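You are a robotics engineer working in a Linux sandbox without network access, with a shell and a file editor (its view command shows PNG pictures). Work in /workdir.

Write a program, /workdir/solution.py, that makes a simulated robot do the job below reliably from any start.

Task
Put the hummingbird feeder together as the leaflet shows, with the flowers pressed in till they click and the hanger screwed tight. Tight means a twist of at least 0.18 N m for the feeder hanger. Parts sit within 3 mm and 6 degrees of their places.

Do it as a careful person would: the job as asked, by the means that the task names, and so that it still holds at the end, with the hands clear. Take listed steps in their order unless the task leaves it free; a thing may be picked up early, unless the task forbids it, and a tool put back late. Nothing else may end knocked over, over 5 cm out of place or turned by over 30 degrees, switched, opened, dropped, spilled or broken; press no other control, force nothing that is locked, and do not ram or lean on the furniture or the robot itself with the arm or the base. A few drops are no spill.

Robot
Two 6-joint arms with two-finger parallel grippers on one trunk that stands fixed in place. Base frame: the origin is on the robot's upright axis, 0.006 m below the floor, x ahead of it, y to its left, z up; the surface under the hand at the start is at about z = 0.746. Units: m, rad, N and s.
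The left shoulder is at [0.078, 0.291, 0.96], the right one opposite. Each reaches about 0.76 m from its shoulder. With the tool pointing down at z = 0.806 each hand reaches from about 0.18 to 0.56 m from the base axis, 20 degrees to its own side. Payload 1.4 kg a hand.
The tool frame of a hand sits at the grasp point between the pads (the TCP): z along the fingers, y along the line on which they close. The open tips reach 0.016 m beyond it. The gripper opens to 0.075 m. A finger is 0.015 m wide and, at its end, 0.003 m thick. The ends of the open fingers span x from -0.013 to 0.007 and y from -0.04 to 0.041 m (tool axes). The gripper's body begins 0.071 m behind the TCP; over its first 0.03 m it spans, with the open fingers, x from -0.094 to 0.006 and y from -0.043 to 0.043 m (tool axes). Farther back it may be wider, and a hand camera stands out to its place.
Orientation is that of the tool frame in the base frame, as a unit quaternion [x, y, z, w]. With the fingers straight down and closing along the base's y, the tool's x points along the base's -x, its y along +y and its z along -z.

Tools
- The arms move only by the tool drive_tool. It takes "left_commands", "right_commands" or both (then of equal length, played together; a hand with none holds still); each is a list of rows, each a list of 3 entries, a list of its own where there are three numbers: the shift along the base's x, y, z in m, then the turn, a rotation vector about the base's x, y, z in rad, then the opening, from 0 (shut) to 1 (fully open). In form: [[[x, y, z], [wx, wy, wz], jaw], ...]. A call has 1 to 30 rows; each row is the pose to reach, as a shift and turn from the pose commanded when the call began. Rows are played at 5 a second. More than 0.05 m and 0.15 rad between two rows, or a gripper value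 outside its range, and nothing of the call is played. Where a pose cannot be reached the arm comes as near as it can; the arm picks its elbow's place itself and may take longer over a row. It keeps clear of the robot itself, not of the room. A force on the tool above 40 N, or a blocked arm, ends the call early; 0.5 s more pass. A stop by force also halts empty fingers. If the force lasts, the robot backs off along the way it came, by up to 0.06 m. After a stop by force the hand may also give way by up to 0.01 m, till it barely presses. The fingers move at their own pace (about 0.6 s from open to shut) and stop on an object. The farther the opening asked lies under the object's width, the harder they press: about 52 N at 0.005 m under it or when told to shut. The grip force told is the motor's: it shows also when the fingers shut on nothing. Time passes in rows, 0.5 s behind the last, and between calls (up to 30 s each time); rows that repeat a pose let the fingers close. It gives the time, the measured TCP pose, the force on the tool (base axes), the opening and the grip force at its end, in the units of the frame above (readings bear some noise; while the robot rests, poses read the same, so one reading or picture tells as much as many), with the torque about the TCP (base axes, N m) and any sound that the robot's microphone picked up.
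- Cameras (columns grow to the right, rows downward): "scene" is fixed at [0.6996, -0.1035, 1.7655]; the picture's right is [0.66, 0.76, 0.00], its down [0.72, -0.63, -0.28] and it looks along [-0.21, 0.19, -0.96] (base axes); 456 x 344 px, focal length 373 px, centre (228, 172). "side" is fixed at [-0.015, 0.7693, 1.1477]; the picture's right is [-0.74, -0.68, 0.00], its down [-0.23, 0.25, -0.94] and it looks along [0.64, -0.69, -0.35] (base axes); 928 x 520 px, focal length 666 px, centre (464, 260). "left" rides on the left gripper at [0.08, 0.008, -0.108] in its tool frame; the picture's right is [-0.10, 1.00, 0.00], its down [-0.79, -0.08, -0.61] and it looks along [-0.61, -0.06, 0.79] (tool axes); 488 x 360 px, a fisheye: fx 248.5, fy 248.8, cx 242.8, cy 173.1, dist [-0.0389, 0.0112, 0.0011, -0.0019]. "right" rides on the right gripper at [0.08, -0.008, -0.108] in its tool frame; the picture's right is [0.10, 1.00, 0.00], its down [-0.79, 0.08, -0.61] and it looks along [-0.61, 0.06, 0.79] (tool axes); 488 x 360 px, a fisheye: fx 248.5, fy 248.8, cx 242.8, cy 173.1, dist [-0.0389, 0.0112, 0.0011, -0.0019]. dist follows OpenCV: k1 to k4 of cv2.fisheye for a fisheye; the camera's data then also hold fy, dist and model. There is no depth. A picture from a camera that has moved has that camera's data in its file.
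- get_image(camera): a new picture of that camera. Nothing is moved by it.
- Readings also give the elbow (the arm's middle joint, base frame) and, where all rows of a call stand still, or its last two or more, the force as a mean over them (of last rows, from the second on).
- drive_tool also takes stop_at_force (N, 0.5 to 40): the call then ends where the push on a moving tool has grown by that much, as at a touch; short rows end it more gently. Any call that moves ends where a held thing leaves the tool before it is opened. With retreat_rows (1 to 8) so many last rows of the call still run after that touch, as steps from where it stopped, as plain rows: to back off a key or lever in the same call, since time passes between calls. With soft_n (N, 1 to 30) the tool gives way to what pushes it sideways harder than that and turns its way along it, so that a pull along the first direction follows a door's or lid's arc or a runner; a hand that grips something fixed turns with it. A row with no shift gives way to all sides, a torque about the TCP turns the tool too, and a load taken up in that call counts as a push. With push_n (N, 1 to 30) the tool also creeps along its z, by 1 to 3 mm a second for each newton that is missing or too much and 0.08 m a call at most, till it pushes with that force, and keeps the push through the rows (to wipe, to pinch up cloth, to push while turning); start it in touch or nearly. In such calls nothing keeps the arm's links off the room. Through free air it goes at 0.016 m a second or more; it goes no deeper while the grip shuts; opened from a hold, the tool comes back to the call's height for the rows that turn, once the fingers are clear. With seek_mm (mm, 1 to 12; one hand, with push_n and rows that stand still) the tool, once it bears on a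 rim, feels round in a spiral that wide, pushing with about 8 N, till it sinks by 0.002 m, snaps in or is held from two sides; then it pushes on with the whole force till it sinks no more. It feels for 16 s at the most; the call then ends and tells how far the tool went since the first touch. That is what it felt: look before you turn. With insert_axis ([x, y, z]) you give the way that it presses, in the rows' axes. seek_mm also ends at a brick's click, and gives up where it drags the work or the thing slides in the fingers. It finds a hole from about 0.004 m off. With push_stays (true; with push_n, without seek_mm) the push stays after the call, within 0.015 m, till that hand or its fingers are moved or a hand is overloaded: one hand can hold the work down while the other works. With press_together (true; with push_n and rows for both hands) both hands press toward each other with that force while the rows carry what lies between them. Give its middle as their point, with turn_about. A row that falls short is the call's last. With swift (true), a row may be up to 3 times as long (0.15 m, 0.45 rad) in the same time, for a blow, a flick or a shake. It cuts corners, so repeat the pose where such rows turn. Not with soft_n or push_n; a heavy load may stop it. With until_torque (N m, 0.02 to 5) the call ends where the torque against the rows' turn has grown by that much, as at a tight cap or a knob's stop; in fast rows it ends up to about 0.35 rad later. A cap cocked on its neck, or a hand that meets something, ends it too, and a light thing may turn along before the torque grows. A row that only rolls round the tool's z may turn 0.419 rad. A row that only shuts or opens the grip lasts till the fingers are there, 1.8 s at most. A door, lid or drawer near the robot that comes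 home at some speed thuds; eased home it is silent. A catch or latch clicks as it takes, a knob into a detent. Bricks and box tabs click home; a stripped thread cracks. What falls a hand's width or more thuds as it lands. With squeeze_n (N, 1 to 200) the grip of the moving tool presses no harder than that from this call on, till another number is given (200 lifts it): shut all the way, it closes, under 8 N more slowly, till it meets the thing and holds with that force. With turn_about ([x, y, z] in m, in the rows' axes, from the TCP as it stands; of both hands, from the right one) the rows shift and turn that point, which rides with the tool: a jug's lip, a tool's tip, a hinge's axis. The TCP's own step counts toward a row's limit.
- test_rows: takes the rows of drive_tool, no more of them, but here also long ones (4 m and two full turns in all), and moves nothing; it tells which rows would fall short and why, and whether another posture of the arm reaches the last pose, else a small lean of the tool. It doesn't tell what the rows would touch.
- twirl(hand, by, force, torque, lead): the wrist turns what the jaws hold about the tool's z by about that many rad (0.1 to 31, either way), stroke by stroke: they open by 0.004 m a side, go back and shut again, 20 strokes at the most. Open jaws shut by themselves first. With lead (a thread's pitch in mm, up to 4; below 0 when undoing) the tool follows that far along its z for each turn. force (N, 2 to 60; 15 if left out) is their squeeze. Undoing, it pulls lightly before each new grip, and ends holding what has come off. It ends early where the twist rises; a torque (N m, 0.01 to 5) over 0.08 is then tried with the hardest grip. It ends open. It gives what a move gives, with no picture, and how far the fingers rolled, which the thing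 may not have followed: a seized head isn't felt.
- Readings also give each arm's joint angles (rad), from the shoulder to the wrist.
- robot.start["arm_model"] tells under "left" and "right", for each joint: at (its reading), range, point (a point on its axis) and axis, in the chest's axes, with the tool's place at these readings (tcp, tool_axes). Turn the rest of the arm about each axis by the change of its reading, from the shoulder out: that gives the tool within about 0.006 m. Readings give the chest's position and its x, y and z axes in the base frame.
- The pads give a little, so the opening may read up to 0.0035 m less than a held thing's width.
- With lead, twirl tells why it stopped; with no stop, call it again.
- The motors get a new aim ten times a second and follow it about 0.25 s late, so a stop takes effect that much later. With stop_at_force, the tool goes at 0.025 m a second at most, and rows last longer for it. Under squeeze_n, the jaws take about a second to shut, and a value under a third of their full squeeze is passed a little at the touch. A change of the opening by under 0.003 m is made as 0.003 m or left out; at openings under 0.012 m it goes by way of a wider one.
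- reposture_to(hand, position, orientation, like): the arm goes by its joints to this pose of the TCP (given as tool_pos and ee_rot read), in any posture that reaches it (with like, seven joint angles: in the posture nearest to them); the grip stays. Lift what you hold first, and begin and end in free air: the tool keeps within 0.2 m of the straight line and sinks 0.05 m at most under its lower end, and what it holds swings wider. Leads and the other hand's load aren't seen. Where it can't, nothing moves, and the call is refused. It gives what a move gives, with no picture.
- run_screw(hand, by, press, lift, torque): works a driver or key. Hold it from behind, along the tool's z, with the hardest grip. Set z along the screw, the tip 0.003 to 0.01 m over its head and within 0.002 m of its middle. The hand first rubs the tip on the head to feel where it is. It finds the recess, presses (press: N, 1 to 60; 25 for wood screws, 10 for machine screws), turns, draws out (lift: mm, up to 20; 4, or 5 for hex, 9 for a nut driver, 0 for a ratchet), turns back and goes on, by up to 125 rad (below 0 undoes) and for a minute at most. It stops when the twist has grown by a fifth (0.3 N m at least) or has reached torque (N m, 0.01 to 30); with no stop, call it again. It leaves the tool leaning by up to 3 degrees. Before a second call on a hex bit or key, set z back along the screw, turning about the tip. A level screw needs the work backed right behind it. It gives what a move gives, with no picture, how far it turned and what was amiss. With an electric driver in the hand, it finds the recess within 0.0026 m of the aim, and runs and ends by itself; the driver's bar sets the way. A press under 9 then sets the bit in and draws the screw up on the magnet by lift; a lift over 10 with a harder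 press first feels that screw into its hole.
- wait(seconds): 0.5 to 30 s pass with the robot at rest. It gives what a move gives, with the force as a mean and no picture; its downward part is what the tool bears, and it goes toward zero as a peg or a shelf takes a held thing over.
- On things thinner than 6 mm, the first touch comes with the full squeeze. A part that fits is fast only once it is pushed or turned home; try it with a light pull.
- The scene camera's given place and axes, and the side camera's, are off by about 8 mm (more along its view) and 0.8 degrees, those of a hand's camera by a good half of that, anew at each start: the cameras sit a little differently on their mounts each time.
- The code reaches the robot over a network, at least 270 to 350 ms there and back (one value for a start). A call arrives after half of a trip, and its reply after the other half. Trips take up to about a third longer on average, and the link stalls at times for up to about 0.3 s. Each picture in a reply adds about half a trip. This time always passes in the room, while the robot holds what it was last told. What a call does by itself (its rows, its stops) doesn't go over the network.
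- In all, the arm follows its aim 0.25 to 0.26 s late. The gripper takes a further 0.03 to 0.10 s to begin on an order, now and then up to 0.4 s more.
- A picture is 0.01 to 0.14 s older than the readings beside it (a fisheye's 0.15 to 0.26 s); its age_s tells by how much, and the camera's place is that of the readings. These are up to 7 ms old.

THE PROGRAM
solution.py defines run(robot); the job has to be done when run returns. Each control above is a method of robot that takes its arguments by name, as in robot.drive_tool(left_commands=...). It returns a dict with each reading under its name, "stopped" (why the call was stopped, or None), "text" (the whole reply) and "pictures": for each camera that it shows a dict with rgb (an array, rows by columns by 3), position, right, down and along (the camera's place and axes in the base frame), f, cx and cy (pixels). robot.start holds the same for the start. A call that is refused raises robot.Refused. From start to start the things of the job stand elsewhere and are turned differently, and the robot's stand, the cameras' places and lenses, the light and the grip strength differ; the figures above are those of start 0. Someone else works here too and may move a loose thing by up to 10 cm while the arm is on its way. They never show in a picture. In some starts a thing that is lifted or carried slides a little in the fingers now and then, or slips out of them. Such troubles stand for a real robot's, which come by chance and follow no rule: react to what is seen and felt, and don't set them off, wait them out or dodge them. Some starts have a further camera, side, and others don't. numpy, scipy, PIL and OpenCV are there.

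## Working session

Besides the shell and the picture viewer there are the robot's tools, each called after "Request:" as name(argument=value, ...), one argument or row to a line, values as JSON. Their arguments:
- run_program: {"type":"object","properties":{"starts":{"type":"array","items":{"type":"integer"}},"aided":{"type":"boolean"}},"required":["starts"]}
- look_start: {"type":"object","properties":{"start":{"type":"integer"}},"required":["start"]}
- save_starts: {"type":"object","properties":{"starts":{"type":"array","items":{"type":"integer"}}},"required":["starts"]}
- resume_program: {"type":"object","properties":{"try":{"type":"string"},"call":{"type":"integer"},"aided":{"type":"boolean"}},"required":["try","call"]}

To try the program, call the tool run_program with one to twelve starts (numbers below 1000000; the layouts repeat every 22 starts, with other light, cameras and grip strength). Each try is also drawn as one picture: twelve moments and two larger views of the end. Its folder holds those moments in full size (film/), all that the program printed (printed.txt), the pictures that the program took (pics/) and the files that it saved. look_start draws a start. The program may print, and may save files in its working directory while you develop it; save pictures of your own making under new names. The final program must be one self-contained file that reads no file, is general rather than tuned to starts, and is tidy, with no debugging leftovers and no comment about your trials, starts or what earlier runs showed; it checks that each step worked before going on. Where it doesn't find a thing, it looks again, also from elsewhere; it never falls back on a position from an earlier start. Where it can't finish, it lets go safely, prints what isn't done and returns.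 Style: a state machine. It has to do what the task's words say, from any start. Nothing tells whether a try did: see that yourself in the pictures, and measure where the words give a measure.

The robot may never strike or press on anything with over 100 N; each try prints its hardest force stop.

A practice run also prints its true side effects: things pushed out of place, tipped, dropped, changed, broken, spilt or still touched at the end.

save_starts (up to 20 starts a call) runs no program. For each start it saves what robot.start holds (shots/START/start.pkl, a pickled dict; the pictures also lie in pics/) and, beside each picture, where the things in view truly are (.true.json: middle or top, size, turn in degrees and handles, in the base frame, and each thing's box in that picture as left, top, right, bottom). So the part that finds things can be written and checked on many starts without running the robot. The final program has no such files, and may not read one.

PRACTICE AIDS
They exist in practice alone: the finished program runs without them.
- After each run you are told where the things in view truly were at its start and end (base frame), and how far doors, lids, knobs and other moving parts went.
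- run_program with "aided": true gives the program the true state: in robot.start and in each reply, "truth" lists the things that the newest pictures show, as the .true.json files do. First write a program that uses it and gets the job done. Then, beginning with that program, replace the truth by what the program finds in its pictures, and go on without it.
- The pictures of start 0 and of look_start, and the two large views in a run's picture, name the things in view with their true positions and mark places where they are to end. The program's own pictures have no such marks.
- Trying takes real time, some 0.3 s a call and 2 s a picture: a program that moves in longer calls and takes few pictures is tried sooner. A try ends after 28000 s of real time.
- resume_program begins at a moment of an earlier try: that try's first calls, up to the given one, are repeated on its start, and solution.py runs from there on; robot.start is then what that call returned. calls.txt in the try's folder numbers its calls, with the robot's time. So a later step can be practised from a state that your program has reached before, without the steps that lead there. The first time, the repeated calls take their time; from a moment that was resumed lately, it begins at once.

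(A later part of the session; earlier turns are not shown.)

```bash
cd /workdir && cat dev/mk.sh && cat dev/trace.py && wc -l src/* && cat src/i_job.py
```

```text
#!/bin/sh
cd /workdir
if [ -z "$1" ]; then cat src/*.py > solution.py; else cat src/*.py dev/aid.py dev/pack.py dev/rec.py $(for f in "$@"; do echo dev/$f; done) > solution.py; fi
python3 -m py_compile solution.py && rm -rf __pycache__
def mm(v,d=1): return '['+' '.join(f'{x:.{d}f}' for x in np.atleast_1d(v)*1e3)+']'
def hs(h): return h and f'{h.arm.name[0]} {mm(h.point,0)} y{h.yaw/DEG:.0f} p{h.pitch/DEG:.0f} t{h.tilt/DEG:.0f} r{h.roll/DEG:.0f} g{h.gap/MM:.0f} c{h.cost:.1f}'
def tr(W,part):
    if part is None or part not in W.parts: return '-'
    s=f'{mm(W.middle(part),0)} t{tilt_of(W.pose(part))/DEG:.0f}'
    c=[t for t in REC.truth if KIND[t['name']] is part.shape]
    if c:
        t=min(c,key=lambda t:norm(t['centre']-W.middle(part))); s+=f" e{mm(W.middle(part)-t['centre'],0)} T{t['tilt']}"
    return s
def fs(F,me=None): return ' '.join(f"{p.shape.name[0].upper() if p is me else p.shape.name[0]}{f.support*100:.0f}"+('' if f.good else '!') for p,f in F.items() if f.share>0.3 or f.good)
SNAPS={}
def wrap_state(name):
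    f=getattr(Job,name)
    def g(s):
        global JOB; JOB=s
        say('==',name.upper(),s.part.shape.name if s.part else '',f'cpu {time.process_time():.0f} t {REC.last["t"]:.0f}')
        try: r=f(s)
        except Setback as e: say('!! SETBACK',name,str(e)[:70]); raise
        except Exception: say('!! CRASH',traceback.format_exc()); raise
        finally:
            if name=='approach': say('pick' if s.proper else 'pinch',s.part.shape.name,hs(s.pick))
        if name=='carry': say('goal',hs(s.goal),r.name)
        if name=='search' and r is State.CHOOSE: say('known','; '.join(p.shape.name[0]+tr(s.world,p) for p in s.world.parts if not p.done and p.shape in SEATS))
        return r
    setattr(Job,name,g)
for st in State:
    if st is not State.DONE: wrap_state(st.value)
def hook(cls,name,after):
    f=getattr(cls,name)
    def g(s,*a,**k):
        r=f(s,*a,**k); after(s,r,*a,**k); return r
    setattr(cls,name,g)
hook(Rig,'picture',lambda s,r,c:SNAPS.__setitem__(len(REC.log)-1,pack(s.world)))
hook(Rig,'look',lambda s,r,*a:say('look',fs(r,s.part),'|',tr(s.world,s.part)))
hook(Rig,'scout',lambda s,r,c:say('scout',c,fs({p:f for p,f in r.fits.items() if p in s.world.parts},s.part),'| miss',''.join(p.name[0] for p in s.world.missing()),tr(s.world,s.part)))
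hook(Rig,'shut',lambda s,r,a:say('shut',mm(a.width),REC.last[a.name+'_grasp_force']))
hook(Rig,'follow',lambda s,r,a,path,push=0,free=True:(not free or norm(a.force)>5) and say('BUMP' if free else f'push {push:.0f}','dev',mm(step_to(a.kinematics.chain(s.servos[a].aim)[0],a.reading)[:3]),'F',mm(a.force/1e3,0),'M',a.moment[2],*s.sounds))
hook(World,'remove',lambda s,r,p:p.holder is None and say('removed',p.shape.name,mm(p.local[:3,3],0)))
hook(Scout,'adopt',lambda s,r,f,d:say('adopt?',f.shape.name,f'{f.support:.2f}',mm(apply(f.pose,f.shape.middle),0),round(tilt_of(f.pose)/DEG)))
main_run=run; run=recorded(run)
   183 src/a_geometry.py
   121 src/b_picture.py
   264 src/c_shapes.py
   120 src/d_fit.py
   483 src/e_world.py
    52 src/f_relief.py
   235 src/f_scout.py
   212 src/g_plan.py
   280 src/h_rig.py
   601 src/i_job.py
  2551 total
# ---------------------------------------------------------------------------
# The state machine
# ---------------------------------------------------------------------------
class State(Enum):
    SURVEY = "survey"            # find the large things and calibrate the arms on them
    SEARCH = "search"            # inspect unexplained colour; sweep the table for what is missing
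    CHOOSE = "choose"            # take the leaflet's next step
    APPROACH = "approach"        # plan a grasp and look at the part from just above it
    RAKE = "rake"                # draw a part nearer that is too far away to grasp
    GRASP = "grasp"
    CARRY = "carry"              # to the feeder, or to a free spot for a better grasp
    SET_DOWN = "set_down"
    INSERT = "insert"            # over the rod, into a port or onto the stud
    CLICK = "click"              # push the flower in the fingers down till it clicks
    RELEASE = "release"
    VERIFY = "verify"            # see that the part sits in its place
    PRESS = "press"              # on the face of a flower that has not clicked
    SCREW = "screw"              # the hanger, by one stroke
    CHECK = "check"              # look the finished feeder over
    RECOVER = "recover"
    GIVE_UP = "give_up"
    DONE = "done"


# Heights (mm) over its seat: where a part's foot meets a rim on its way down, and where that way ends.
DESCENTS = {COVER: (58, 46, -1), FLOWER: (10.7, 4), GUARD: (27, 15, -1), HANGER: (11, 4)}
# Places that together cover the table: arm, bearing (degrees, outward) and distance.
SWEEP = [(hand, *place) for hand in HANDS for place in
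         ((-35, 0.3), (-35, 0.55), (-10, 0.62), (-5, 0.42), (15, 0.6), (10, 0.22), (35, 0.45), (70, 0.32))]
PROUD = 3.5 * MM                 # a flower or the hanger stands so high over its seat before it is driven home
PUSHES = (7, 11, 15, 20, 25, 29)    # N, on a flower
PRESS_OPENING = 8 * MM           # between the fingertips that press a flower
TIGHT = 0.25                     # N m, with a margin over the 0.18 that is asked
HARDEST = 33                     # N, the hardest push
MAX_SETBACKS, MAX_STEPS = 25, 500


class Job(Rig):
    """Each state is a method that does one step, checks it and returns the next state."""

    def __init__(self, robot):
        super().__init__(robot)
        self.arms = list(self.world.arms.values())
        self.arm, self.part = self.arms[0], None         # the arm at work, and the part that it works on
        self.pick = self.goal = None                     # the holds in which that is taken and let go
        self.planned, self.proper = None, True           # the pose that the pick is for; False: a mere pinch
        self.dish_place = self.seat = None               # where the dish is being moved to, or a part put in
        self.clues, self.inspected, self.swept = [], [], 0
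        self.screwed, self.twists = 0.0, [0.0]           # how far the hanger has turned, and against what
        self.setbacks, self.unsure = 0, False            # after a setback the feeder's place is in doubt

    def run(self):
        state = State.SURVEY
        for _ in range(MAX_STEPS):
            if state is State.DONE:
                return
            try:
                state = getattr(self, state.value)()
            except Exception as setback:         # an unforeseen fault is met like any other setback
                print(f"{state.value}: {setback}")
                self.setbacks, self.unsure = self.setbacks + 1, True
                state = State.RECOVER if self.setbacks < MAX_SETBACKS + 3 * self.holding else State.GIVE_UP
        self.give_up()

    @property
    def dish(self):
        return self.world.one(DISH)

    @property
    def holding(self):
        return self.part in self.world.parts and self.part.holder is self.arm

    def jostled(self, shift, turn):
        """Allows for the feeder having slid (mm) and turned (degrees) under a touch."""
        self.world.loosen(self.dish, spread_of([shift, shift, 0], [0, 0, turn]))
        for cover in (part for part in self.world.all(COVER) if part.holder is self.dish):
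            self.world.loosen(cover, spread_of([0.2, 0.2, 0], [0, 0, turn]))

    # -- finding the parts ---------------------------------------------------
    def survey(self):
        world = self.world
        for camera in ("scene", *HANDS):
            if not world.all(RACK):
                self.scout(camera)
        for arm in sorted(self.arms, key=lambda arm: -arm.side * arm.tool[1, 3]):
            self.park(arm)
        self.clues = self.scout("scene").clues()
        for arm in self.arms:
            marks = [world.middle(part) for part in world.parts if part.shape in (DISH, COVER, RACK)]
            marks = sorted(marks, key=arm.kinematics.distance) or [np.array([0.45, 0.15 * arm.side, world.table])]
            for opening in (45 * MM, FULL_OPENING):
                self.open(arm, opening)
                world.see_fingers(self.picture(arm.name))
            for mark, distance, swing in zip((marks[:2] * 3), (0.32, 0.26, 0.22), (0, -0.3, 0.4)):
                scout = self.view(mark, [arm], distance, swing * arm.side)
                if scout:
                    world.see_fingers(scout.picture)
        return State.SEARCH

    def fresh(self, clues, inspected):
        """The clues that have not been inspected and that no known part accounts for."""
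        small = [part for part in self.world.parts if part.shape.extent < 0.05]
        return [clue for clue in clues if all(norm((clue - place)[:2]) > 0.02 for place in inspected)
                and all(norm((clue - self.world.middle(part))[:2]) > part.shape.extent + 6 * MM for part in small)]

    def inspect(self, clue):
        """Looks at a clue, and from other sides too while it stays hidden or unexplained."""
        self.inspected.append(clue)
        for scout in filter(None, (self.view(clue, self.arms, 0.19, swing) for swing in (0, 0.9, -0.9))):
            hidden = [clue] if self.world.screen(scout.picture, [])(clue[None])[0] else []
            if all(norm((other - clue)[:2]) > 0.05 for other in self.fresh(scout.clues() + hidden, [])):
                break

    def search(self):
        world = self.world
        self.clues = sorted(self.fresh(self.clues, self.inspected), key=lambda clue: norm(clue - self.arm.tool[:3, 3]))
        if self.clues and world.missing():
            self.inspect(self.clues[0])
            return State.SEARCH
        stuck = any(all(part.done for part in world.all(shape)) for shape in [RACK, DISH] + world.unfinished()[:1])
        if self.swept < len(SWEEP) * (2 if stuck else bool(world.missing() and self.part is None)):
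            if self.swept % 8 == 0:
                for arm in self.arms:
                    self.park(arm)
                self.clues, self.inspected = self.scout("scene").clues(), []
            hand, bearing, distance = SWEEP[self.swept % len(SWEEP)]
            arm, self.swept = world.arms[hand], self.swept + 1
            place = arm.kinematics.base + distance * rot(EZ * bearing * DEG * arm.side)[:, 0]
            scout = self.view(np.r_[place[:2], world.table], [arm], 0.28)
            self.clues += scout.clues() if scout else []
            world.fallen.update(shape for shape in world.missing() if shape in SEATS)
            return State.SEARCH
        if stuck:
            return State.GIVE_UP
        self.swept = 0
        return State.CHOOSE

    # -- choosing what to do -------------------------------------------------
    def choose(self):
        world = self.world
        if not world.unfinished():
            return State.CHECK
        scout = self.scout("scene")
        self.clues = self.fresh(scout.clues(), self.inspected)
        if self.unsure and not scout.support(self.dish):
            self.view(world.middle(self.dish), self.arms, 0.3)
        self.unsure = False
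        parts = [part for part in world.all(world.unfinished()[0]) if not part.done]
        if self.clues or not parts:
            return State.SEARCH
        self.part = min(parts, key=lambda part: (
            part.holder is None, len(part.failures) // 3, world.rests(part),
            world.reach(world.middle(part)) + 0.1 * tilt_of(world.pose(part))))
        movable = (self.part.holder or world.rests(self.part)) and not any(part.holder for part in world.all(HANGER))
        self.dish_place = self.better_dish_place() if movable and len(self.dish.failures) < 4 else None
        if self.dish_place is not None:
            self.part = self.dish
        return State.VERIFY if self.part.holder else State.APPROACH

    def better_dish_place(self):
        """A free place where the feeder is much easier to work on, or None."""
        world, relief = self.world, Relief(self.world, 1.5 * MM, self.dish)
        places = np.vstack([world.middle(self.dish)[:2], world.table_places()])
        room, reach = relief.room(places), world.reach(places)
        cost = over(reach, 0.39, 0.03) + over(0.31, reach, 0.03) + over(0.15, room, 0.035)
        cost += sum(over(0.27, (at[:2] - places) @ way[:2], 0.03) for at, way in world.walls())
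        cost += over(0.155, places[:, 0] - PLATFORM.corners[:, 0].max(), 0.022)
        cost += over(norm(places - places[0], axis=1), 0.1, 0.3)
        cost[1:][room[1:] < 0.11] = np.inf
        cost[0] += 50 * (not world.rests(self.dish))
        for part in (part for part in world.parts if part.shape in SEATS and not part.done):
            ways = [over(arm.kinematics.distance(places), 0.42, 0.12) for arm in self.arms
                    if arm.kinematics.distance(world.middle(part)) < 0.62]
            cost += np.min([np.full(len(places), 2.0)] + ways, 0)
            near = norm(places - world.middle(part)[:2], axis=1) < DISH.radius + part.shape.extent + 0.06
            cost += 4 * max(len(part.failures) - 1, 0) * near
        return places[cost.argmin()] if cost.min() < cost[0] - (3 if COVER in world.unfinished() else 6) else None

    def planner(self):
        """A planner for the part that knows the holds in which it can reach its goal."""
        world, shape = self.world, self.part.shape
        planner = Planner(world, self.part)
        if shape is DISH:
            planner.add_goals(planner.holds(DISH.resting(self.dish_place, world.table, 0)))
            return planner
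        for holder, point in world.seats(shape):
            at = pose(apply(world.pose(holder), point) + EZ * PROUD)
            if shape is HANGER:          # upright, with room for a half turn clockwise
                for arm in self.arms:
                    yaws = arm.kinematics.bearing(at[:3, 3]) + np.array([90, 45, 0, -45, -90]) * DEG
                    holds = [hold for hold in planner.holds(at, yaws, [0.0]) if hold.arm is arm]
                    planner.add_goals([holds[0].dearer(holds[2].cost)] if len(holds) == len(yaws) else [])
            else:                        # tipped forward, so that the camera sees under the part
                holds = planner.holds(at, pitches=np.arange(0, 46, 5) * DEG)
                solids, gap = world.solids([self.part]), apply(at, circle(7, DESCENTS[shape][0] + 3, 8))
                for hold in holds:
                    blind = hidden_by(solids, (hold.tool @ hold.arm.mount)[:3, 3], gap).any()
                    planner.add_goals([hold.dearer(((hold.pitch - 20 * DEG) / (18 * DEG))**2 + 3 * blind)])
        return planner

    # -- moving a part -------------------------------------------------------
    def approach(self):
        world, part, planner = self.world, self.part, self.planner()
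        self.pick, self.proper = planner.best_pick(), True
        if part is not self.dish and (self.pick is None or self.pick.cost > 5):
            for rough in filter(None, (planner.best_haul(), planner.best_rake())):
< truncated lines 263-350 >
...t.spin_known = False
            self.world.loosen(part, spread_of([0] * 3, [2, 2, 10], self.world.pose(part)[:3, :3]))

    def carry(self):
        local = self.part.local
        slid = wrap(np.arctan2(-local[0, 2], -local[2, 2]) - self.pick.pitch + self.pick.tilt)
        held = self.pick._replace(pitch=self.pick.pitch + slid * (abs(slid) > 6 * DEG))
        self.goal, final = self.planner().best_release(held)
        if self.goal is None:
            raise Setback(f"no place for the {self.part.shape.name} as it is held")
        return State.INSERT if final and self.part is not self.dish else State.SET_DOWN

    def plumb(self, hold):
        """The pose of the part in the hand when it has the hold's tilt and place."""
        at = hold.tool @ self.part.local
        at = pose(axes=rot(turn_onto(at[:3, 2], -tool_axes(hold.yaw, hold.tilt)[:, 2])) @ at[:3, :3])
        return moved(at, hold.point - at[:3, 2] * hold.grip.height)

    def watch(self):
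        """Scouts from over the goal; the part in the hand may have slid on the way."""
        world, part, arm = self.world, self.part, self.arm
        world.loosen(part, spread_of([0.7, 0.3, 0.7], [1, 3, 1], arm.tool[:3, :3]))
        scout = self.scout(arm.name)
        if not scout.support(part):
            scout.fits.update(self.look(arm, part))
        if not self.grips(part.shape):
            raise Setback(f"the {part.shape.name} has left the fingers")
        return scout

    def set_down(self):
        world, part, arm = self.world, self.part, self.arm

        def lowest(at):              # of the load, and of the fingers once they have opened
            return apply(at, np.vstack([self.load_points(arm), gripper_at(self.pick.opening).points]))[:, 2].min()

        def tool(height):
            at = self.plumb(hold) @ inv(part.local) if self.goal else hold.tool
            return moved(at, EZ * (world.table + height - lowest(at)))

        hold = self.goal or Planner(world, part).best_drop(
            self.pick, self.pick.point[2] - lowest(self.pick.tool) + 2 * MM, np.inf) or self.pick

        self.travel(arm, tool(0.03))
        self.watch()
        if self.headroom(arm, tool(0)) < -6 * MM:
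            raise Setback("the place to set down is taken")
        for gap in (17 * MM, 6 * MM, 0):
            self.glide(arm, tool(gap), 0.004, free=False)
            if self.held_up(arm) > 5 * MM:
                break
        world.attach(part, None)
        self.open(arm, hold.opening)
        self.rise(arm, HOVER)
        at = world.pose(part)
        foot, fall = apply(at, part.shape.points), part.shape.rest_near(at) - tilt_of(at)
        world.put_down(part, turned(at, unit(cross(EZ, at[:3, 2])) * fall, foot[foot[:, 2].argmin()]), 4)
        if not self.scout(arm.name).support(part) and part in world.parts:
            self.view(world.middle(part), self.arms)
        return State.CHOOSE

    # -- putting the feeder together -----------------------------------------
    def insert(self):
        world, part, arm, hold = self.world, self.part, self.arm, self.goal
        seat = min(world.seats(part.shape), key=lambda seat: norm(apply(world.pose(seat[0]), seat[1]) - hold.point))
        if part.shape is COVER:          # a port over a spoke, as in the leaflet
            spin = inv(world.pose(self.dish)) @ self.plumb(hold)
            hold = hold._replace(yaw=hold.yaw - wrap(np.arctan2(spin[1, 0], spin[0, 0]), 18 * DEG))
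        *rims, end = DESCENTS[part.shape]
        top, self.seat = rims[0] + 5, seat
        self.sounds.clear()

        def tool(height):
            place = apply(world.pose(seat[0]), seat[1]) + EZ * height * MM
            return pose(place, self.plumb(hold)[:3, :3]) @ inv(part.local)

        def shows_feeder(fits):
            return any(fit.good for thing, fit in fits.items() if self.dish in (thing, thing.holder))

        self.travel(arm, tool(top + 20))
        scout = self.watch()
        if seat[0] not in world.parts or not (shows_feeder(scout.fits) or shows_feeder(self.look(arm, self.dish))):
            raise Setback("the feeder is not where it was")
        if scout.fits[part].support < 0.35 and len(part.failures) < 4:
            raise Setback(f"the {part.shape.name} has slid in the fingers")
        for _ in range(4):
            for tries in (1, 2, 3):
                if norm((tool(0) - hold.tool)[:2, 3]) > 0.025:
                    return State.CARRY
                self.settle(arm, tool(top), 1 * MM, tries)
                if tries < 3 and not shows_feeder(self.look(arm, part, self.dish)):
                    raise Setback("the feeder has shifted")
            if self.held_up(arm) > 5 * MM:
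                raise Setback(f"something is in the way of the {part.shape.name}")
            if all(self.feel_in(arm, tool(rim)) for rim in rims):
                self.glide(arm, tool(end), free=False)
                if step_to(tool(end), arm.tool)[2] < 3.5 * MM:
                    break
            self.glide(arm, moved(arm.tool, EZ * step_to(arm.tool, tool(top + 4))[2]))
            self.jostled(3, 3)
            world.loosen(part, spread_of([0.7] * 3, [1, 3, 1], arm.tool[:3, :3]))
        else:
            raise Setback(f"the {part.shape.name} does not go in")
        self.jostled(3, 3)
        if part.shape is HANGER:
            self.screwed, self.twists = 0.0, [0.0]
            return State.SCREW
        return State.CLICK if part.shape is FLOWER else State.RELEASE

    def push_home(self, joints, pushes):
        """Pushes harder by steps, till the flower is heard to click."""
        for push in pushes:
            self.follow(self.arm, [joints] * 3, push, free=False)
            self.part.clicked = "snap" in " ".join(self.sounds).split("pop")[-1]
            if self.part.clicked:
                break
        self.sounds.clear()

    def click(self):
        world, arm, (cover, point) = self.world, self.arm, self.seat
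        height = world.pose(self.part)[2, 3] - apply(world.pose(cover), point)[2]
        self.glide(arm, moved(arm.tool, -EZ * (height + 0.5 * MM)), 0.003, free=False)
        self.push_home(self.servos[arm].aim, PUSHES[:4])
        self.bear_down(arm, 0)
        return State.RELEASE

    def release(self):
        self.world.put_in(self.part, self.seat, 1.5)
        self.open(self.arm, self.goal.opening)
        self.rise(self.arm, 0.025 if self.part.shape is FLOWER else HOVER)
        return State.VERIFY

    def seated(self, part, fits):
        """Whether the part has been seen in its place on the feeder."""
        height = SEATS[part.shape] + (PORTS[0, 2] if part.shape is FLOWER else 0)
        return (part in fits and fits[part].good and tilt_of(part.local) < 5 * DEG
                and abs(part.local[2, 3] - height) < (4 if part.shape is HANGER and not part.done else 2.5) * MM)

    def verify(self):
        world, part = self.world, self.part
        fits = self.look(self.arm, self.dish)
        for swing in (0, 0.8):
            if not self.seated(part, fits):
                scout = self.view(world.middle(part), self.arms, 0.17, swing)
                fits = scout.fits if scout else fits
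        if not self.seated(part, fits):
            self.lose(part)
            raise Setback(f"the {part.shape.name} is not in its place")
        part.done = part.shape in (COVER, GUARD) or part.clicked
        return State.CHOOSE if part.done else State.PRESS if part.shape is FLOWER else State.SCREW

    def press(self):
        world, flower = self.world, self.part
        holds = Planner(world, flower).holds(moved(world.pose(flower), EZ * PROUD), pitches=np.arange(15, 46, 5) * DEG)
        if not holds:
            raise Setback("no way to press the flower")
        hold = min(holds, key=lambda hold: hold.cost + hold.pitch - 3 * self.can_push(hold.arm, hold.tool, HARDEST)
                   + norm(step_to(hold.arm.tool, hold.tool) * [9, 9, 9, 1, 1, 1]))
        arm = self.arm = hold.arm

        def tool(height):            # the edges of the fingertips on both sides of the flower's middle
            top = apply(world.pose(flower), EZ * FLOWER.height) + EZ * height
            return pose(top, hold.tool[:3, :3]) @ pose(np.array([-6, 0, -16]) * MM)

        self.servos[arm].opening = PRESS_OPENING
        self.travel(arm, tool(0.022))
        self.settle(arm, tool(5 * MM), 1.5 * MM)
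        # The fingertips come down and lift off in one move each, and never linger at a graze.
        self.push_home(arm.joints_for(tool(-1 * MM)), PUSHES)
        self.follow(arm, [arm.joints_for(tool(8 * MM))], free=False)
        self.rise(arm, 0.022)
        self.open(arm, 60 * MM)
        self.jostled(3, 4)
        world.loosen(flower, spread_of([0.3, 0.3, 1], [1, 1, 3]))
        flower.presses += 1
        if not self.seated(flower, self.look(arm, self.dish)):
            return State.VERIFY
        if not flower.clicked and flower.presses < 2:
            raise Setback("the flower has not clicked")
        flower.done = True
        return State.CHOOSE

    def screw(self):
        world, hanger = self.world, self.part
        arm = self.arm = hanger.holder if self.holding else min(
            self.arms, key=lambda arm: arm.kinematics.distance(world.middle(self.dish)) - 0.1 * (arm is self.arm))
        bearing, seat = arm.kinematics.bearing(world.middle(self.dish)), (self.dish, EZ * SEATS[HANGER])

        def tool(angle):
            proud = max(3 * MM - self.screwed / (2 * np.pi) * MM, 0)
            point = apply(world.pose(self.dish), seat[1] + EZ * (proud + GRIPS[HANGER].height))
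            return Hold(point, bearing + angle * DEG, 0.0, 0.0, GRIPS[HANGER]).tool

        def turn(start, end, push, offset=np.eye(4)):
            angles = np.linspace(start, end, int(abs(end - start) / 7) + 2)[1:]
            path = [arm.joints_for(tool(angle) @ offset) for angle in angles]
            self.follow(arm, path + path[-1:], push, free=False)

        angles = [angle for angle in range(90, -91, -10) if self.can_push(arm, tool(angle), HARDEST)]
        if len(angles) < 3:
            raise Setback("no room to turn the hanger")
        first, last = angles[0], angles[-1]
        angle = 90 if self.holding else first
        if not self.holding:
            self.servos[arm].opening = 44 * MM
            if norm(step_to(arm.tool, tool(angle)) * [1, 1, 1, 0.05, 0.05, 0.05]) > 0.015:
                self.travel(arm, moved(tool(angle), EZ * 0.08))
                self.look(arm, self.dish)
            self.settle(arm, tool(angle), 1.5 * MM)
            self.shut(arm)
            if not self.grips(HANGER):
                raise Setback("the fingers missed the hanger")
        grip = inv(arm.tool) @ world.pose(hanger)
        offset = pose(-apply(grip, EZ * GRIPS[HANGER].height) * [1, 0, 0])
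        world.put_in(hanger, seat, 1.5)

        # Once the thread has caught, a firm push keeps the dish from turning along.
        push = 9 if self.screwed < 2.5 * np.pi else 28 if self.screwed < 8.5 * np.pi else HARDEST
        self.bear_down(arm, push)
        while angle > last and not hanger.done:
            step = min(60 if push < 20 else 30 if self.twists[-1] < TIGHT / 2 else 12, angle - last)
            turn(angle, angle - step, push, offset)
            angle, self.screwed = angle - step, self.screwed + step * DEG
            self.twists.append(arm.moment[2])
            hanger.done = sum(twist > TIGHT for twist in self.twists[-4:]) >= 2
        self.bear_down(arm, 0)
        self.open(arm, 44 * MM)
        self.jostled(4, 10)
        self.dish.spin_known = False
        if hanger.done:
            self.rise(arm, 0.09)
            return State.CHOOSE
        if self.screwed > 16 * np.pi:
            raise Setback("the hanger does not come tight")
        turn(angle, first, 0)
        self.look(arm, self.dish)
        return State.SCREW

    def check(self):
        world = self.world
        unseen = [part for part in world.parts if part.done]
        for swing in (0, 0.9, -0.9):
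            scout = self.view(world.middle(self.dish), self.arms, 0.22, swing) if unseen else None
            unseen = [part for part in unseen if not (scout and self.seated(part, scout.fits))]
        for part in unseen:
            part.done = part.clicked     # a flower that has clicked is in, unless its port is seen to be empty
        if world.unfinished():
            raise Setback(f"the {world.unfinished()[0].name} is not seen in its place")
        for arm in self.arms:
            self.park(arm)
        silent = sum(flower.done and not flower.clicked for flower in world.all(FLOWER))
        print(f"Not done: no click was heard from {silent} of the flowers" if silent else "The feeder is put together.")
        return State.DONE

    # -- when things go wrong ------------------------------------------------
    def lift_clear(self):
        headroom = self.headroom(self.arm, self.arm.tool)
        if self.held_up(self.arm) > 3 * MM:
            headroom = min(headroom, 0)
        if headroom < 0.02:
            self.rise(self.arm, min(0.03 - headroom, 0.1))

    def recover(self):
        world, part, arm = self.world, self.part, self.arm
        if part is None:
            return State.SURVEY
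        part.failures.append(self.pick.tool if self.pick else arm.tool)
        self.jostled(2, 2)
        world.forget_spins(self.dish)
        self.bear_down(arm, 0)
        if self.holding and self.grips(part.shape):
            self.lift_clear()
            self.scout("scene")
            self.goal = None
            return State.SET_DOWN
        if self.holding:
            if part is self.dish:
                world.put_down(part, DISH.resting(world.middle(part), world.table, 0, rotvec(world.pose(part))[2]), 10)
            self.lose(part)
        self.open(arm, max(arm.width, GRIPS[part.shape].width + 12 * MM))
        self.lift_clear()
        if part in world.parts:
            scout = self.view(world.middle(part), self.arms, swing=0.5 * (-1)**len(part.failures))
            if scout and part.holder is None and not scout.support(part):
                self.lose(part)
        elif self.clues:
            scout = self.view(self.clues.pop(), [arm], 0.24)
            self.clues = scout.clues() if scout else []
        return State.SEARCH

    def give_up(self):
        """Lowers what is held till it rests on something, lets go and clears the hands."""
        arm = self.arm
        try:
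            if self.holding:
                self.glide(arm, moved(arm.tool, -EZ * max(self.headroom(arm, arm.tool), 0)), free=False)
                self.world.attach(self.part, None)
            self.open(arm, arm.width + 15 * MM)
            self.lift_clear()
            for arm in self.arms:
                self.park(arm)
        except Setback as setback:
            print(f"give_up: {setback}")
        print("Not done: " + ", ".join(shape.name for shape in self.world.unfinished()))
        return State.DONE


def run(robot):
    Job(robot).run()
```

```bash
cd /workdir && sed -n 200,300p src/i_job.py
```

```text
    # -- moving a part -------------------------------------------------------
    def approach(self):
        world, part, planner = self.world, self.part, self.planner()
        self.pick, self.proper = planner.best_pick(), True
        if part is not self.dish and (self.pick is None or self.pick.cost > 5):
            for rough in filter(None, (planner.best_haul(), planner.best_rake())):
                if self.pick is None or rough.cost < self.pick.cost - 1:
                    self.pick, self.proper = rough, False
        if self.pick is None:
            raise Setback(f"no way to take up the {part.shape.name}")
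        self.arm, self.planned = self.pick.arm, world.pose(part)
        self.servos[self.arm].opening = min(self.pick.opening + 14 * MM, FULL_OPENING)
        self.travel(self.arm, moved(self.pick.tool, EZ * HOVER))
        scout = self.scout(self.arm.name)
        if part in world.parts and scout.hides(part):
            raise Setback(f"the {part.shape.name} cannot be seen from here")
        if part not in world.parts or not scout.support(part):
            self.lose(part)
            raise Setback(f"the {part.shape.name} is not where it was")
        change = step_to(self.planned, world.pose(part))
        if (norm(change[:3]) > 6 * MM or angle_between(self.planned[:3, 2], world.pose(part)[:3, 2]) > 10 * DEG
                or not self.clear(self.grasp_pose(), self.pick.opening)):
            return State.APPROACH
        return State.RAKE if self.pick.grip is RAKE_GRIP else State.GRASP

    def clear(self, tool, opening):
        return Relief(self.world, 0, self.part).clearance(tool[None], gripper_at(opening).points)[0] > 0

    def lose(self, part):
        """Forgets a part's place, and has the search begin there."""
        self.clues, self.inspected = [np.r_[self.world.middle(part)[:2], self.world.table + 0.015]], []
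        self.world.fallen.add(part.shape)
        if part.shape is not DISH:
            self.world.remove(part)

    def grasp_pose(self, back=0.0):
        """The planned grasp, carried over to where the part is now seen, and drawn up in the fingers' plane."""
        now, lever = self.world.pose(self.part), EZ * self.pick.grip.height
        turn = turn_onto(self.planned[:3, 2], now[:3, 2])[2] if abs(now[2, 2]) < 0.7 and self.proper else 0.0
        tool = self.pick._replace(point=self.pick.point + apply(now, lever) - apply(self.planned, lever),
                                  yaw=self.pick.yaw + turn).tool
        return moved(tool, back * unit(EZ - tool[2, 1] * tool[:3, 1]))

    def rake(self):
        world, part, arm = self.world, self.part, self.arm
        self.servos[arm].opening = 0.0
        for height in (18 * MM, 9 * MM):
            self.settle(arm, moved(self.grasp_pose(), EZ * height), 2 * MM, 3)
            self.look(arm, part)
        tool, reach = self.grasp_pose(), world.reach(world.middle(part))
        way = -0.05 * rot(EZ * self.pick.yaw)[:, 0]
        self.glide(arm, tool, 0.003, free=False)
        self.bear_down(arm, 1.2)
        self.glide(arm, moved(tool, way), 0.005, push=1.2, free=False)
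        self.bear_down(arm, 0)
        self.rise(arm, HOVER)
        world.put_down(part, moved(world.pose(part), way), 8)
        if not self.scout(arm.name).support(part) or world.reach(world.middle(part)) > reach - 0.01:
            raise Setback(f"the {part.shape.name} has not slid along with the fingertips")
        return State.CHOOSE

    def grasp(self):
        part, arm = self.part, self.arm
        self.servos[arm].opening = self.pick.opening
        stops = ((40, 3), (24, 1.5), (12, 1.5), (0, 1.5)) if self.pick.roll else ((16, 2.5), (0, 1.2))
        for back, tolerance in np.multiply(stops, MM):
            for _ in range(3):
                self.settle(arm, self.grasp_pose(back), tolerance, 4)
                seen = self.look(arm, part)[part].support > (0.4 if back else 0.25)
                miss = step_to(arm.tool, self.grasp_pose(back))[:3]
                if not seen or norm(miss) < 2 * tolerance:
                    break
            if not seen or norm(miss) > 3 * tolerance:
                raise Setback(f"the {part.shape.name} is not between the fingers")
        self.shut(arm)
        if not self.grips(part.shape):
            raise Setback(f"the fingers missed the {part.shape.name}")
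        self.take(part)
        self.rise(arm, 0.03)
        self.draw_out(arm)
        self.look(arm, part)
        self.goal = None
        return State.CARRY if self.proper else State.SET_DOWN

    def grips(self, shape):
        """Whether the fingers' opening fits this shape."""
        return 0.35 * GRIPS[shape].width < self.arm.width < GRIPS[shape].width + (3 if self.proper else 8) * MM

    def take(self, part):
        """The shut fingers have centred the part between them."""
        self.world.attach(part, self.arm)
        self.world.loosen(part, spread_of([0.8, 1.5, 0.8], [1.5, 1.5, 1.5], self.arm.tool[:3, :3]))
        if part.shape is FLOWER:
            part.spin_known = False
            self.world.loosen(part, spread_of([0] * 3, [2, 2, 10], self.world.pose(part)[:3, :3]))

    def carry(self):
        local = self.part.local
        slid = wrap(np.arctan2(-local[0, 2], -local[2, 2]) - self.pick.pitch + self.pick.tilt)
        held = self.pick._replace(pitch=self.pick.pitch + slid * (abs(slid) > 6 * DEG))
```

```bash
cd /workdir && cat src/h_rig.py && sed -n 1,40p src/a_geometry.py
```

```text
# ---------------------------------------------------------------------------
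# Moving and looking
# ---------------------------------------------------------------------------
FULL_OPENING = 75 * MM
GENTLE_SQUEEZE, FULL_SQUEEZE = 22, 200


class Setback(Exception):
    """A step did not work."""


class Servo:
    """Turns wanted joint readings into rows, allowing for the joints' friction and softness."""

    SLACK = np.array([2.0, 6.5, 2.5, 4.5, 4.0, 4.0]) * 1e-3      # rad by which a joint trails
    GIVE = 1 / np.array([80, 80, 80, 10, 10, 10])                # rad for each N m
    WEIGHTS = np.repeat([1, 0.2], 3)                             # of a miss in place and of one in angle

    def __init__(self, arm):
        self.arm, self.kinematics = arm, arm.kinematics
        self.opening, self.trim = FULL_OPENING, np.zeros(6)
        self.restart()

    def restart(self, push=0.0):
        """Infers the commanded pose from the measured one and the push, till the next few moves tell better."""
        self.moves, self.lag, self.push = 0, np.zeros(6), push
        self.aim = self.kinematics.solve(self.arm.reading)[0]
        self.command = moved(self.arm.reading, step_to(self.pushing(self.aim, 0), self.pushing(self.aim, push)))

    def pushing(self, joints, push):
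        """The pose to command for these joint readings and a downward push (N)."""
        strain = -push * self.GIVE * self.kinematics.jacobian(joints)[2]
        return self.kinematics.chain(joints + self.lag + self.trim + strain)[0]

    def commands(self, path, push):
        """The poses to command for a path, none farther from the last than a row can go."""
        commands = [self.command]
        for joints, self.push in zip(path, np.linspace(self.push, push, len(path) + 1)[1:]):
            self.lag = np.clip(self.lag + 2 * (joints - self.aim), -self.SLACK, self.SLACK)
            self.aim, last = joints, commands[-1]
            step = step_to(last, self.pushing(joints, self.push))
            count = int(max(norm(step[:3]) / 0.048, norm(step[3:]) / 0.145)) + 1
            commands += [moved(last, step * (i + 1) / count) for i in range(count)]
        return commands[1:]

    def rows(self, commands):
        steps, self.command = [step_to(self.command, command) for command in commands], commands[-1]
        jaw = float(np.clip(self.opening / FULL_OPENING, 0, 1))
        return [[step[:3].tolist(), step[3:].tolist(), jaw] for step in steps]

    def correct(self):
        """Learns from where a move through free air has ended."""
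        self.moves += 1
        miss = step_to(self.kinematics.chain(self.aim)[0], self.arm.reading)
        if self.moves <= 3:
            self.command = moved(self.command, miss / (self.moves + 0.5))
        else:
            rows = self.WEIGHTS[:, None] * self.kinematics.jacobian(self.aim)
            turns = np.linalg.pinv(rows, 0.025) @ (self.WEIGHTS * miss)      # none along a stretched arm
            self.trim = np.clip(self.trim - turns * min(0.25, 0.004 / np.abs(turns).max()), -0.04, 0.04)


class Rig:
    """Drives the arms and takes pictures, and keeps the world up to date."""

    def __init__(self, robot):
        self.robot, self.world = robot, World(robot.start)
        self.servos = {arm: Servo(arm) for arm in self.world.arms.values()}
        self.sounds = []

    def call(self, control, **arguments):
        try:
            reply = getattr(self.robot, control)(**arguments)
        except self.robot.Refused as refusal:
            raise Setback(f"{control} was refused: {refusal}") from refusal
        if control != "get_image":
            self.world.read(reply)
        if reply.get("heard"):
            self.sounds.append(str(reply["heard"]))
        return reply

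    def picture(self, camera):
        picture = Picture(camera, self.call("get_image", camera=camera)["pictures"][camera])
        if camera in HANDS:
            arm = self.world.arms[camera]
            arm.reading = picture.given @ inv(arm.given_mount)
        self.world.aim(picture)
        return picture

    def look(self, arm, *loose):
        """Learns from a hand's picture; the parts named may have shifted a little."""
        world, picture = self.world, self.picture(arm.name)
        fits = world.see(picture)
        for part in (part for part in loose if part in fits and not fits[part].good):
            held = part.holder is arm
            shift = spread_of([4, 1.5, 4], [4, 15, 8], arm.tool[:3, :3]) if held else spread_of([6, 6, 1], [1, 1, 6])
            fit = world.match(picture, part, shift)
            if fit.good:
                world.loosen(part, shift)
                world.accept(part, fit)
                fits[part] = fit
        return fits

    def scout(self, camera):
        return Scout(self.world, self.picture(camera)).update()

    def drive(self, arm, commands, **options):
        servo = self.servos[arm]
        reply = self.call("drive_tool", **{arm.name + "_commands": servo.rows(commands)}, **options)
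        if reply["stopped"] or "out of reach" in reply["text"]:
            servo.restart(0.0 if reply["stopped"] else np.clip(arm.force[2], 0, servo.push))
            raise Setback(reply["stopped"] or f"the {arm.name} hand has fallen short")
        return reply

    def follow(self, arm, path, push=0.0, free=True):
        """Drives through joint readings, a row for each, while the downward push (N) changes evenly."""
        commands = self.servos[arm].commands(path, push)
        for i in range(0, len(commands), 30):
            self.drive(arm, commands[i:i + 30])
        if free and norm(arm.force) < 4:
            self.servos[arm].correct()
        elif free and self.held_up(arm) > 8 * MM:
            raise Setback(f"the {arm.name} hand has come down on something")

    def held_up(self, arm):
        """How far something beneath the hand keeps it above its aim."""
        return (arm.force[2] > 3) * step_to(arm.kinematics.chain(self.servos[arm].aim)[0], arm.reading)[2]

    def can_push(self, arm, tool, push):
        """Whether the pose that has to be commanded for this push keeps off the platform."""
        command = self.servos[arm].pushing(arm.joints_for(tool), push)
        return PLATFORM.distance(apply(command, gripper_at(FULL_OPENING).points)).min() > 10 * MM

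    def bear_down(self, arm, push):
        self.follow(arm, [self.servos[arm].aim] * 4, push, free=False)

    def open(self, arm, opening):
        self.servos[arm].opening = min(opening, FULL_OPENING)
        for _ in range(3):
            self.drive(arm, [self.servos[arm].command])
            if abs(arm.width - self.servos[arm].opening) < 2 * MM:
                break

    def shut(self, arm):
        """Shuts the fingers gently, and then firmly."""
        self.servos[arm].opening = 0.0
        for _ in range(3):
            reply = self.drive(arm, [self.servos[arm].command] * 3, squeeze_n=GENTLE_SQUEEZE)
            if reply[arm.name + "_grasp_force"] > 0.6 * GENTLE_SQUEEZE:
                break
        self.drive(arm, [self.servos[arm].command] * 2, squeeze_n=FULL_SQUEEZE)

    def glide(self, arm, tool, pace=0.008, **options):
        """Goes straight to a true pose, by at most the pace in a row."""
        kinematics = arm.kinematics
        origin = kinematics.chain(self.servos[arm].aim)[0]
        step = step_to(origin, arm.reading_for(tool))
        count = int(1.5 * max(norm(step[:3]) / pace, norm(step[3:]) / 0.1)) + 2
        shares = (1 - np.cos(np.linspace(0, np.pi, count + 1)[1:])) / 2
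        return self.follow(arm, kinematics.solve(np.array([moved(origin, step * s) for s in shares]))[0], **options)

    def settle(self, arm, tool, tolerance=1.0 * MM, tries=5):
        """Glides to a pose and corrects the place till it is within the tolerance (twice that in height)."""
        for _ in range(tries):
            self.glide(arm, tool, 0.005)
            if norm(step_to(arm.tool, tool)[:3] * [1, 1, 0.5]) < tolerance:
                break

    def feel_in(self, arm, tool):
        """Lowers a part past the rim that it meets at this pose; if it catches, it circles under a light push."""
        centre = moved(tool, -EZ * 2.2 * MM)
        self.glide(arm, moved(tool, -EZ * 5 * MM), 0.003, free=False)
        for radius in (0, 4, -5, 6, -7, 8, None):
            miss = step_to(tool, arm.tool)[:3]
            if miss[2] < -3.5 * MM or radius is None:
                return miss[2] < -3.5 * MM
            centre = moved(centre, np.clip(-0.5 * miss, -2 * MM, 2 * MM) * [1, 1, 0])
            shifts = [*circle(abs(radius), 0, 10 if radius else 2)[::-1 if radius < 0 else 1], np.zeros(3)]
            self.follow(arm, [arm.joints_for(moved(centre, shift)) for shift in shifts], 2.3, free=False)

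    def load_points(self, arm):
        """Points on the gripper and on what it carries, in the tool frame."""
        points = [gripper_at(round(width, 3)).points for width in {arm.width, max(arm.width, self.servos[arm].opening)}]
        for part in self.world.riders(arm):
            points.append(apply(inv(arm.tool) @ self.world.pose(part), [np.zeros(3), *part.shape.points]))
        return np.vstack(points)

    def headroom(self, arm, tool):
        """How far the gripper and its load would be over what lies beneath them."""
        return Relief(self.world, 0).clearance(tool[None], self.load_points(arm))[0]

    def raised(self, arm, tool, height):
        """Joint readings for the tool lifted to that height, drawn in or tipped up as needed."""
        ahead = rot(EZ * arm.kinematics.bearing(tool[:3, 3]))
        rise = max(height - tool[2, 3], 0)
        stretch = max(arm.kinematics.distance(tool[:3, 3]) - 0.6, 0)
        tool = moved(tool, -ahead[:, 0] * min(stretch, 2 * rise))
        changes = sorted(((inward, tip) for inward in np.arange(-0.06, 0.2, 0.02) for tip in np.arange(0, 1.2, 0.15)),
                         key=lambda c: abs(c[0]) + 0.15 * c[1])
        joints, room = arm.posture(np.array([moved(tool, np.r_[EZ * rise - inward * ahead[:, 0], -tip * ahead[:, 1]])
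                                             for inward, tip in changes]))
        return joints[(room > min(0.03, rise)).argmax()]

    def route(self, arm, tool):
        """Joint readings along the lowest clear way, up, across and down, to a true pose."""
        goal, room = arm.posture(tool)
        if room < -0.06:
            raise Setback(f"the {arm.name} arm cannot reach there")
        tight, roomy, points = Relief(self.world, 1.5 * MM), Relief(self.world, 14 * MM), self.load_points(arm)
        ends = tight.clearance(np.array([arm.tool, tool]), points)
        for order, height in product(range(3), min(arm.tool[2, 3], tool[2, 3]) + np.arange(0, 0.3, 0.02)):
            up, down = self.raised(arm, arm.tool, height), self.raised(arm, tool, height)
            corners = [arm.joints, up, (up, np.r_[up[0], down[1:]], np.r_[down[0], up[1:]])[order], down, goal]
            joints = [arm.joints]
            for a, b in zip(corners, corners[1:]):
                steps = np.array([arm.kinematics.jacobian(q) @ (b - a) for q in np.linspace(a, b, 4)])
                count = max(norm(steps[:, :3], axis=1).max() / 0.035, norm(steps[:, 3:], axis=1).max() / 0.125)
                joints += list(np.linspace(a, b, 4 * int(count + 0.9) + 1)[1:])
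            tools = np.array([arm.stand @ arm.kinematics.chain(q + arm.errors[Arm.OFFSET])[0] for q in joints])
            away = np.array([norm(tools[:, :2, 3] - end[:2, 3], axis=1)
                             + 0.05 * norm(tools[:, :3, :3] - end[:3, :3], axis=(1, 2)) for end in tools[[0, -1]]])
            ends = np.minimum(ends, tight.clearance(tools[[0, -1]], points))
            wanted = np.minimum(0.025, (ends[:, None] - 3 * MM + 0.2 * away).min(0))
            if ((tight.clearance(tools, points) > wanted).all()
                    and (roomy.clearance(tools[away.min(0) > 0.09], points) > 0).all()):
                return joints[4:-1:4] + joints[-2:-1] + [arm.joints_for(tool)] * 2
        raise Setback(f"no clear way for the {arm.name} arm")

    def travel(self, arm, tool):
        """Brings the other arm out of the way, and this one to a true pose."""
        self.park(self.world.arms[OTHER[arm.name]])
        self.follow(arm, self.route(arm, tool))

    def rise(self, arm, by):
        """Goes straight up, as far as the arm can go of this distance."""
        heights = np.arange(by, 0, -0.005)
        room = arm.posture(np.array([moved(arm.tool, EZ * height) for height in heights]))[1]
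        self.glide(arm, moved(arm.tool, EZ * heights[(room > -0.04).argmax() if room.max() > -0.04 else -1]))

    def draw_out(self, arm):
        """If the load reaches under the platform, takes it out sideways by the shortest way."""
        points = self.load_points(arm)
        if under_platform(apply(arm.tool, points)).any():
            tools = np.array([moved(arm.tool, shift) for far in range(10, 130, 10) for shift in circle(far, 0, 8)])
            clear = Relief(self.world, 4 * MM).clearance(tools, points) > 0
            if not clear.any():
                raise Setback("no way out from under the platform")
            self.glide(arm, tools[clear.argmax()])

    def park(self, arm):
        """Folds the arm, turned as far outward as the wall allows."""
        tools = [pose(arm.kinematics.base + rot(EZ * bearing) @ [0.2, 0, 0.07], tool_axes(bearing, 22 * DEG))
                 for bearing in np.array([36, 24, 12, 0]) * DEG * arm.side]
        if all(norm((tool - arm.tool)[:3, 3]) > 0.04 for tool in tools):
            clear = (tool for tool in tools if all((at - tool[:3, 3]) @ way > 0.15 for at, way in self.world.walls()))
            self.follow(arm, self.route(arm, next(clear, tools[-1])))

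    def view(self, place, arms, distance=0.2, swing=0.0):
        """Points a hand camera at a place from about this distance, and scouts its picture."""
        relief, views = Relief(self.world, 20 * MM), []
        for arm, far, side, rise in product(arms, (0, 0.04, 0.08, 0.14, 0.2), (0, -0.5, 0.5), range(25, 80, 9)):
            bearing = arm.kinematics.bearing(place)
            yaw = bearing + swing + side
            eye = place - (distance + far) * tool_axes(yaw, (90 - rise) * DEG)[:, 2]
            axes = tool_axes(yaw, (67 - rise) * DEG)
            tool = pose(eye - axes @ arm.mount[:3, 3], axes)
            joints, room = arm.posture(tool)
            if room > 0.08 and joints[2] > 0.9 and arm.keeps_apart(tool) and tool[2, 3] > relief.table + 0.085:
                blind = PLATFORM.hides(eye, place + circle(20, 0, 8), 0).mean()
                cost = far / 0.04 + 2 * abs(side) + abs(rise - 52) / 12 + 3 * arm.kinematics.distance(place) + 9 * blind
                views.append((cost, arm, tool))
        for _, arm, tool in sorted(views, key=lambda view: view[0]):
            if relief.clearance(tool[None], self.load_points(arm))[0] > 0.04:
                if not any(part.holder is arm for part in self.world.parts):
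                    self.servos[arm].opening = FULL_OPENING
                self.travel(arm, tool)
                return self.scout(arm.name)
        return None


"""Puts the hummingbird feeder together in the leaflet's order: dish, cover, five flowers, ant guard, hanger.

The parts are found by fitting their outlines to the pictures.  One filter (World) holds their poses together
with the errors of the arms and cameras, so that every picture refines both.  Job, at the end of this file, is
the state machine: each state does one step and checks it, and a setback leads to RECOVER.
"""
from collections import namedtuple
from copy import deepcopy
from enum import Enum
from functools import cached_property, lru_cache, partial
from itertools import islice, product

import cv2
import numpy as np
from scipy.spatial import ConvexHull
from scipy.spatial.transform import Rotation

# ---------------------------------------------------------------------------
# Poses (4 x 4 matrices, base frame unless the name says otherwise)
# ---------------------------------------------------------------------------
MM = 1e-3
DEG = np.pi / 180
EX, EY, EZ = np.eye(3)
HANDS = ("left", "right")
OTHER = {"left": "right", "right": "left"}
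norm = np.linalg.norm


def unit(v):
    v = np.asarray(v, float)
    return v / np.maximum(np.sqrt((v * v).sum(-1, keepdims=True)), 1e-12)


def cross(a, b):
    return a[..., [1, 2, 0]] * b[..., [2, 0, 1]] - a[..., [2, 0, 1]] * b[..., [1, 2, 0]]


def skew(v):
    return np.array([[0, -v[2], v[1]], [v[2], 0, -v[0]], [-v[1], v[0], 0]], float)
```

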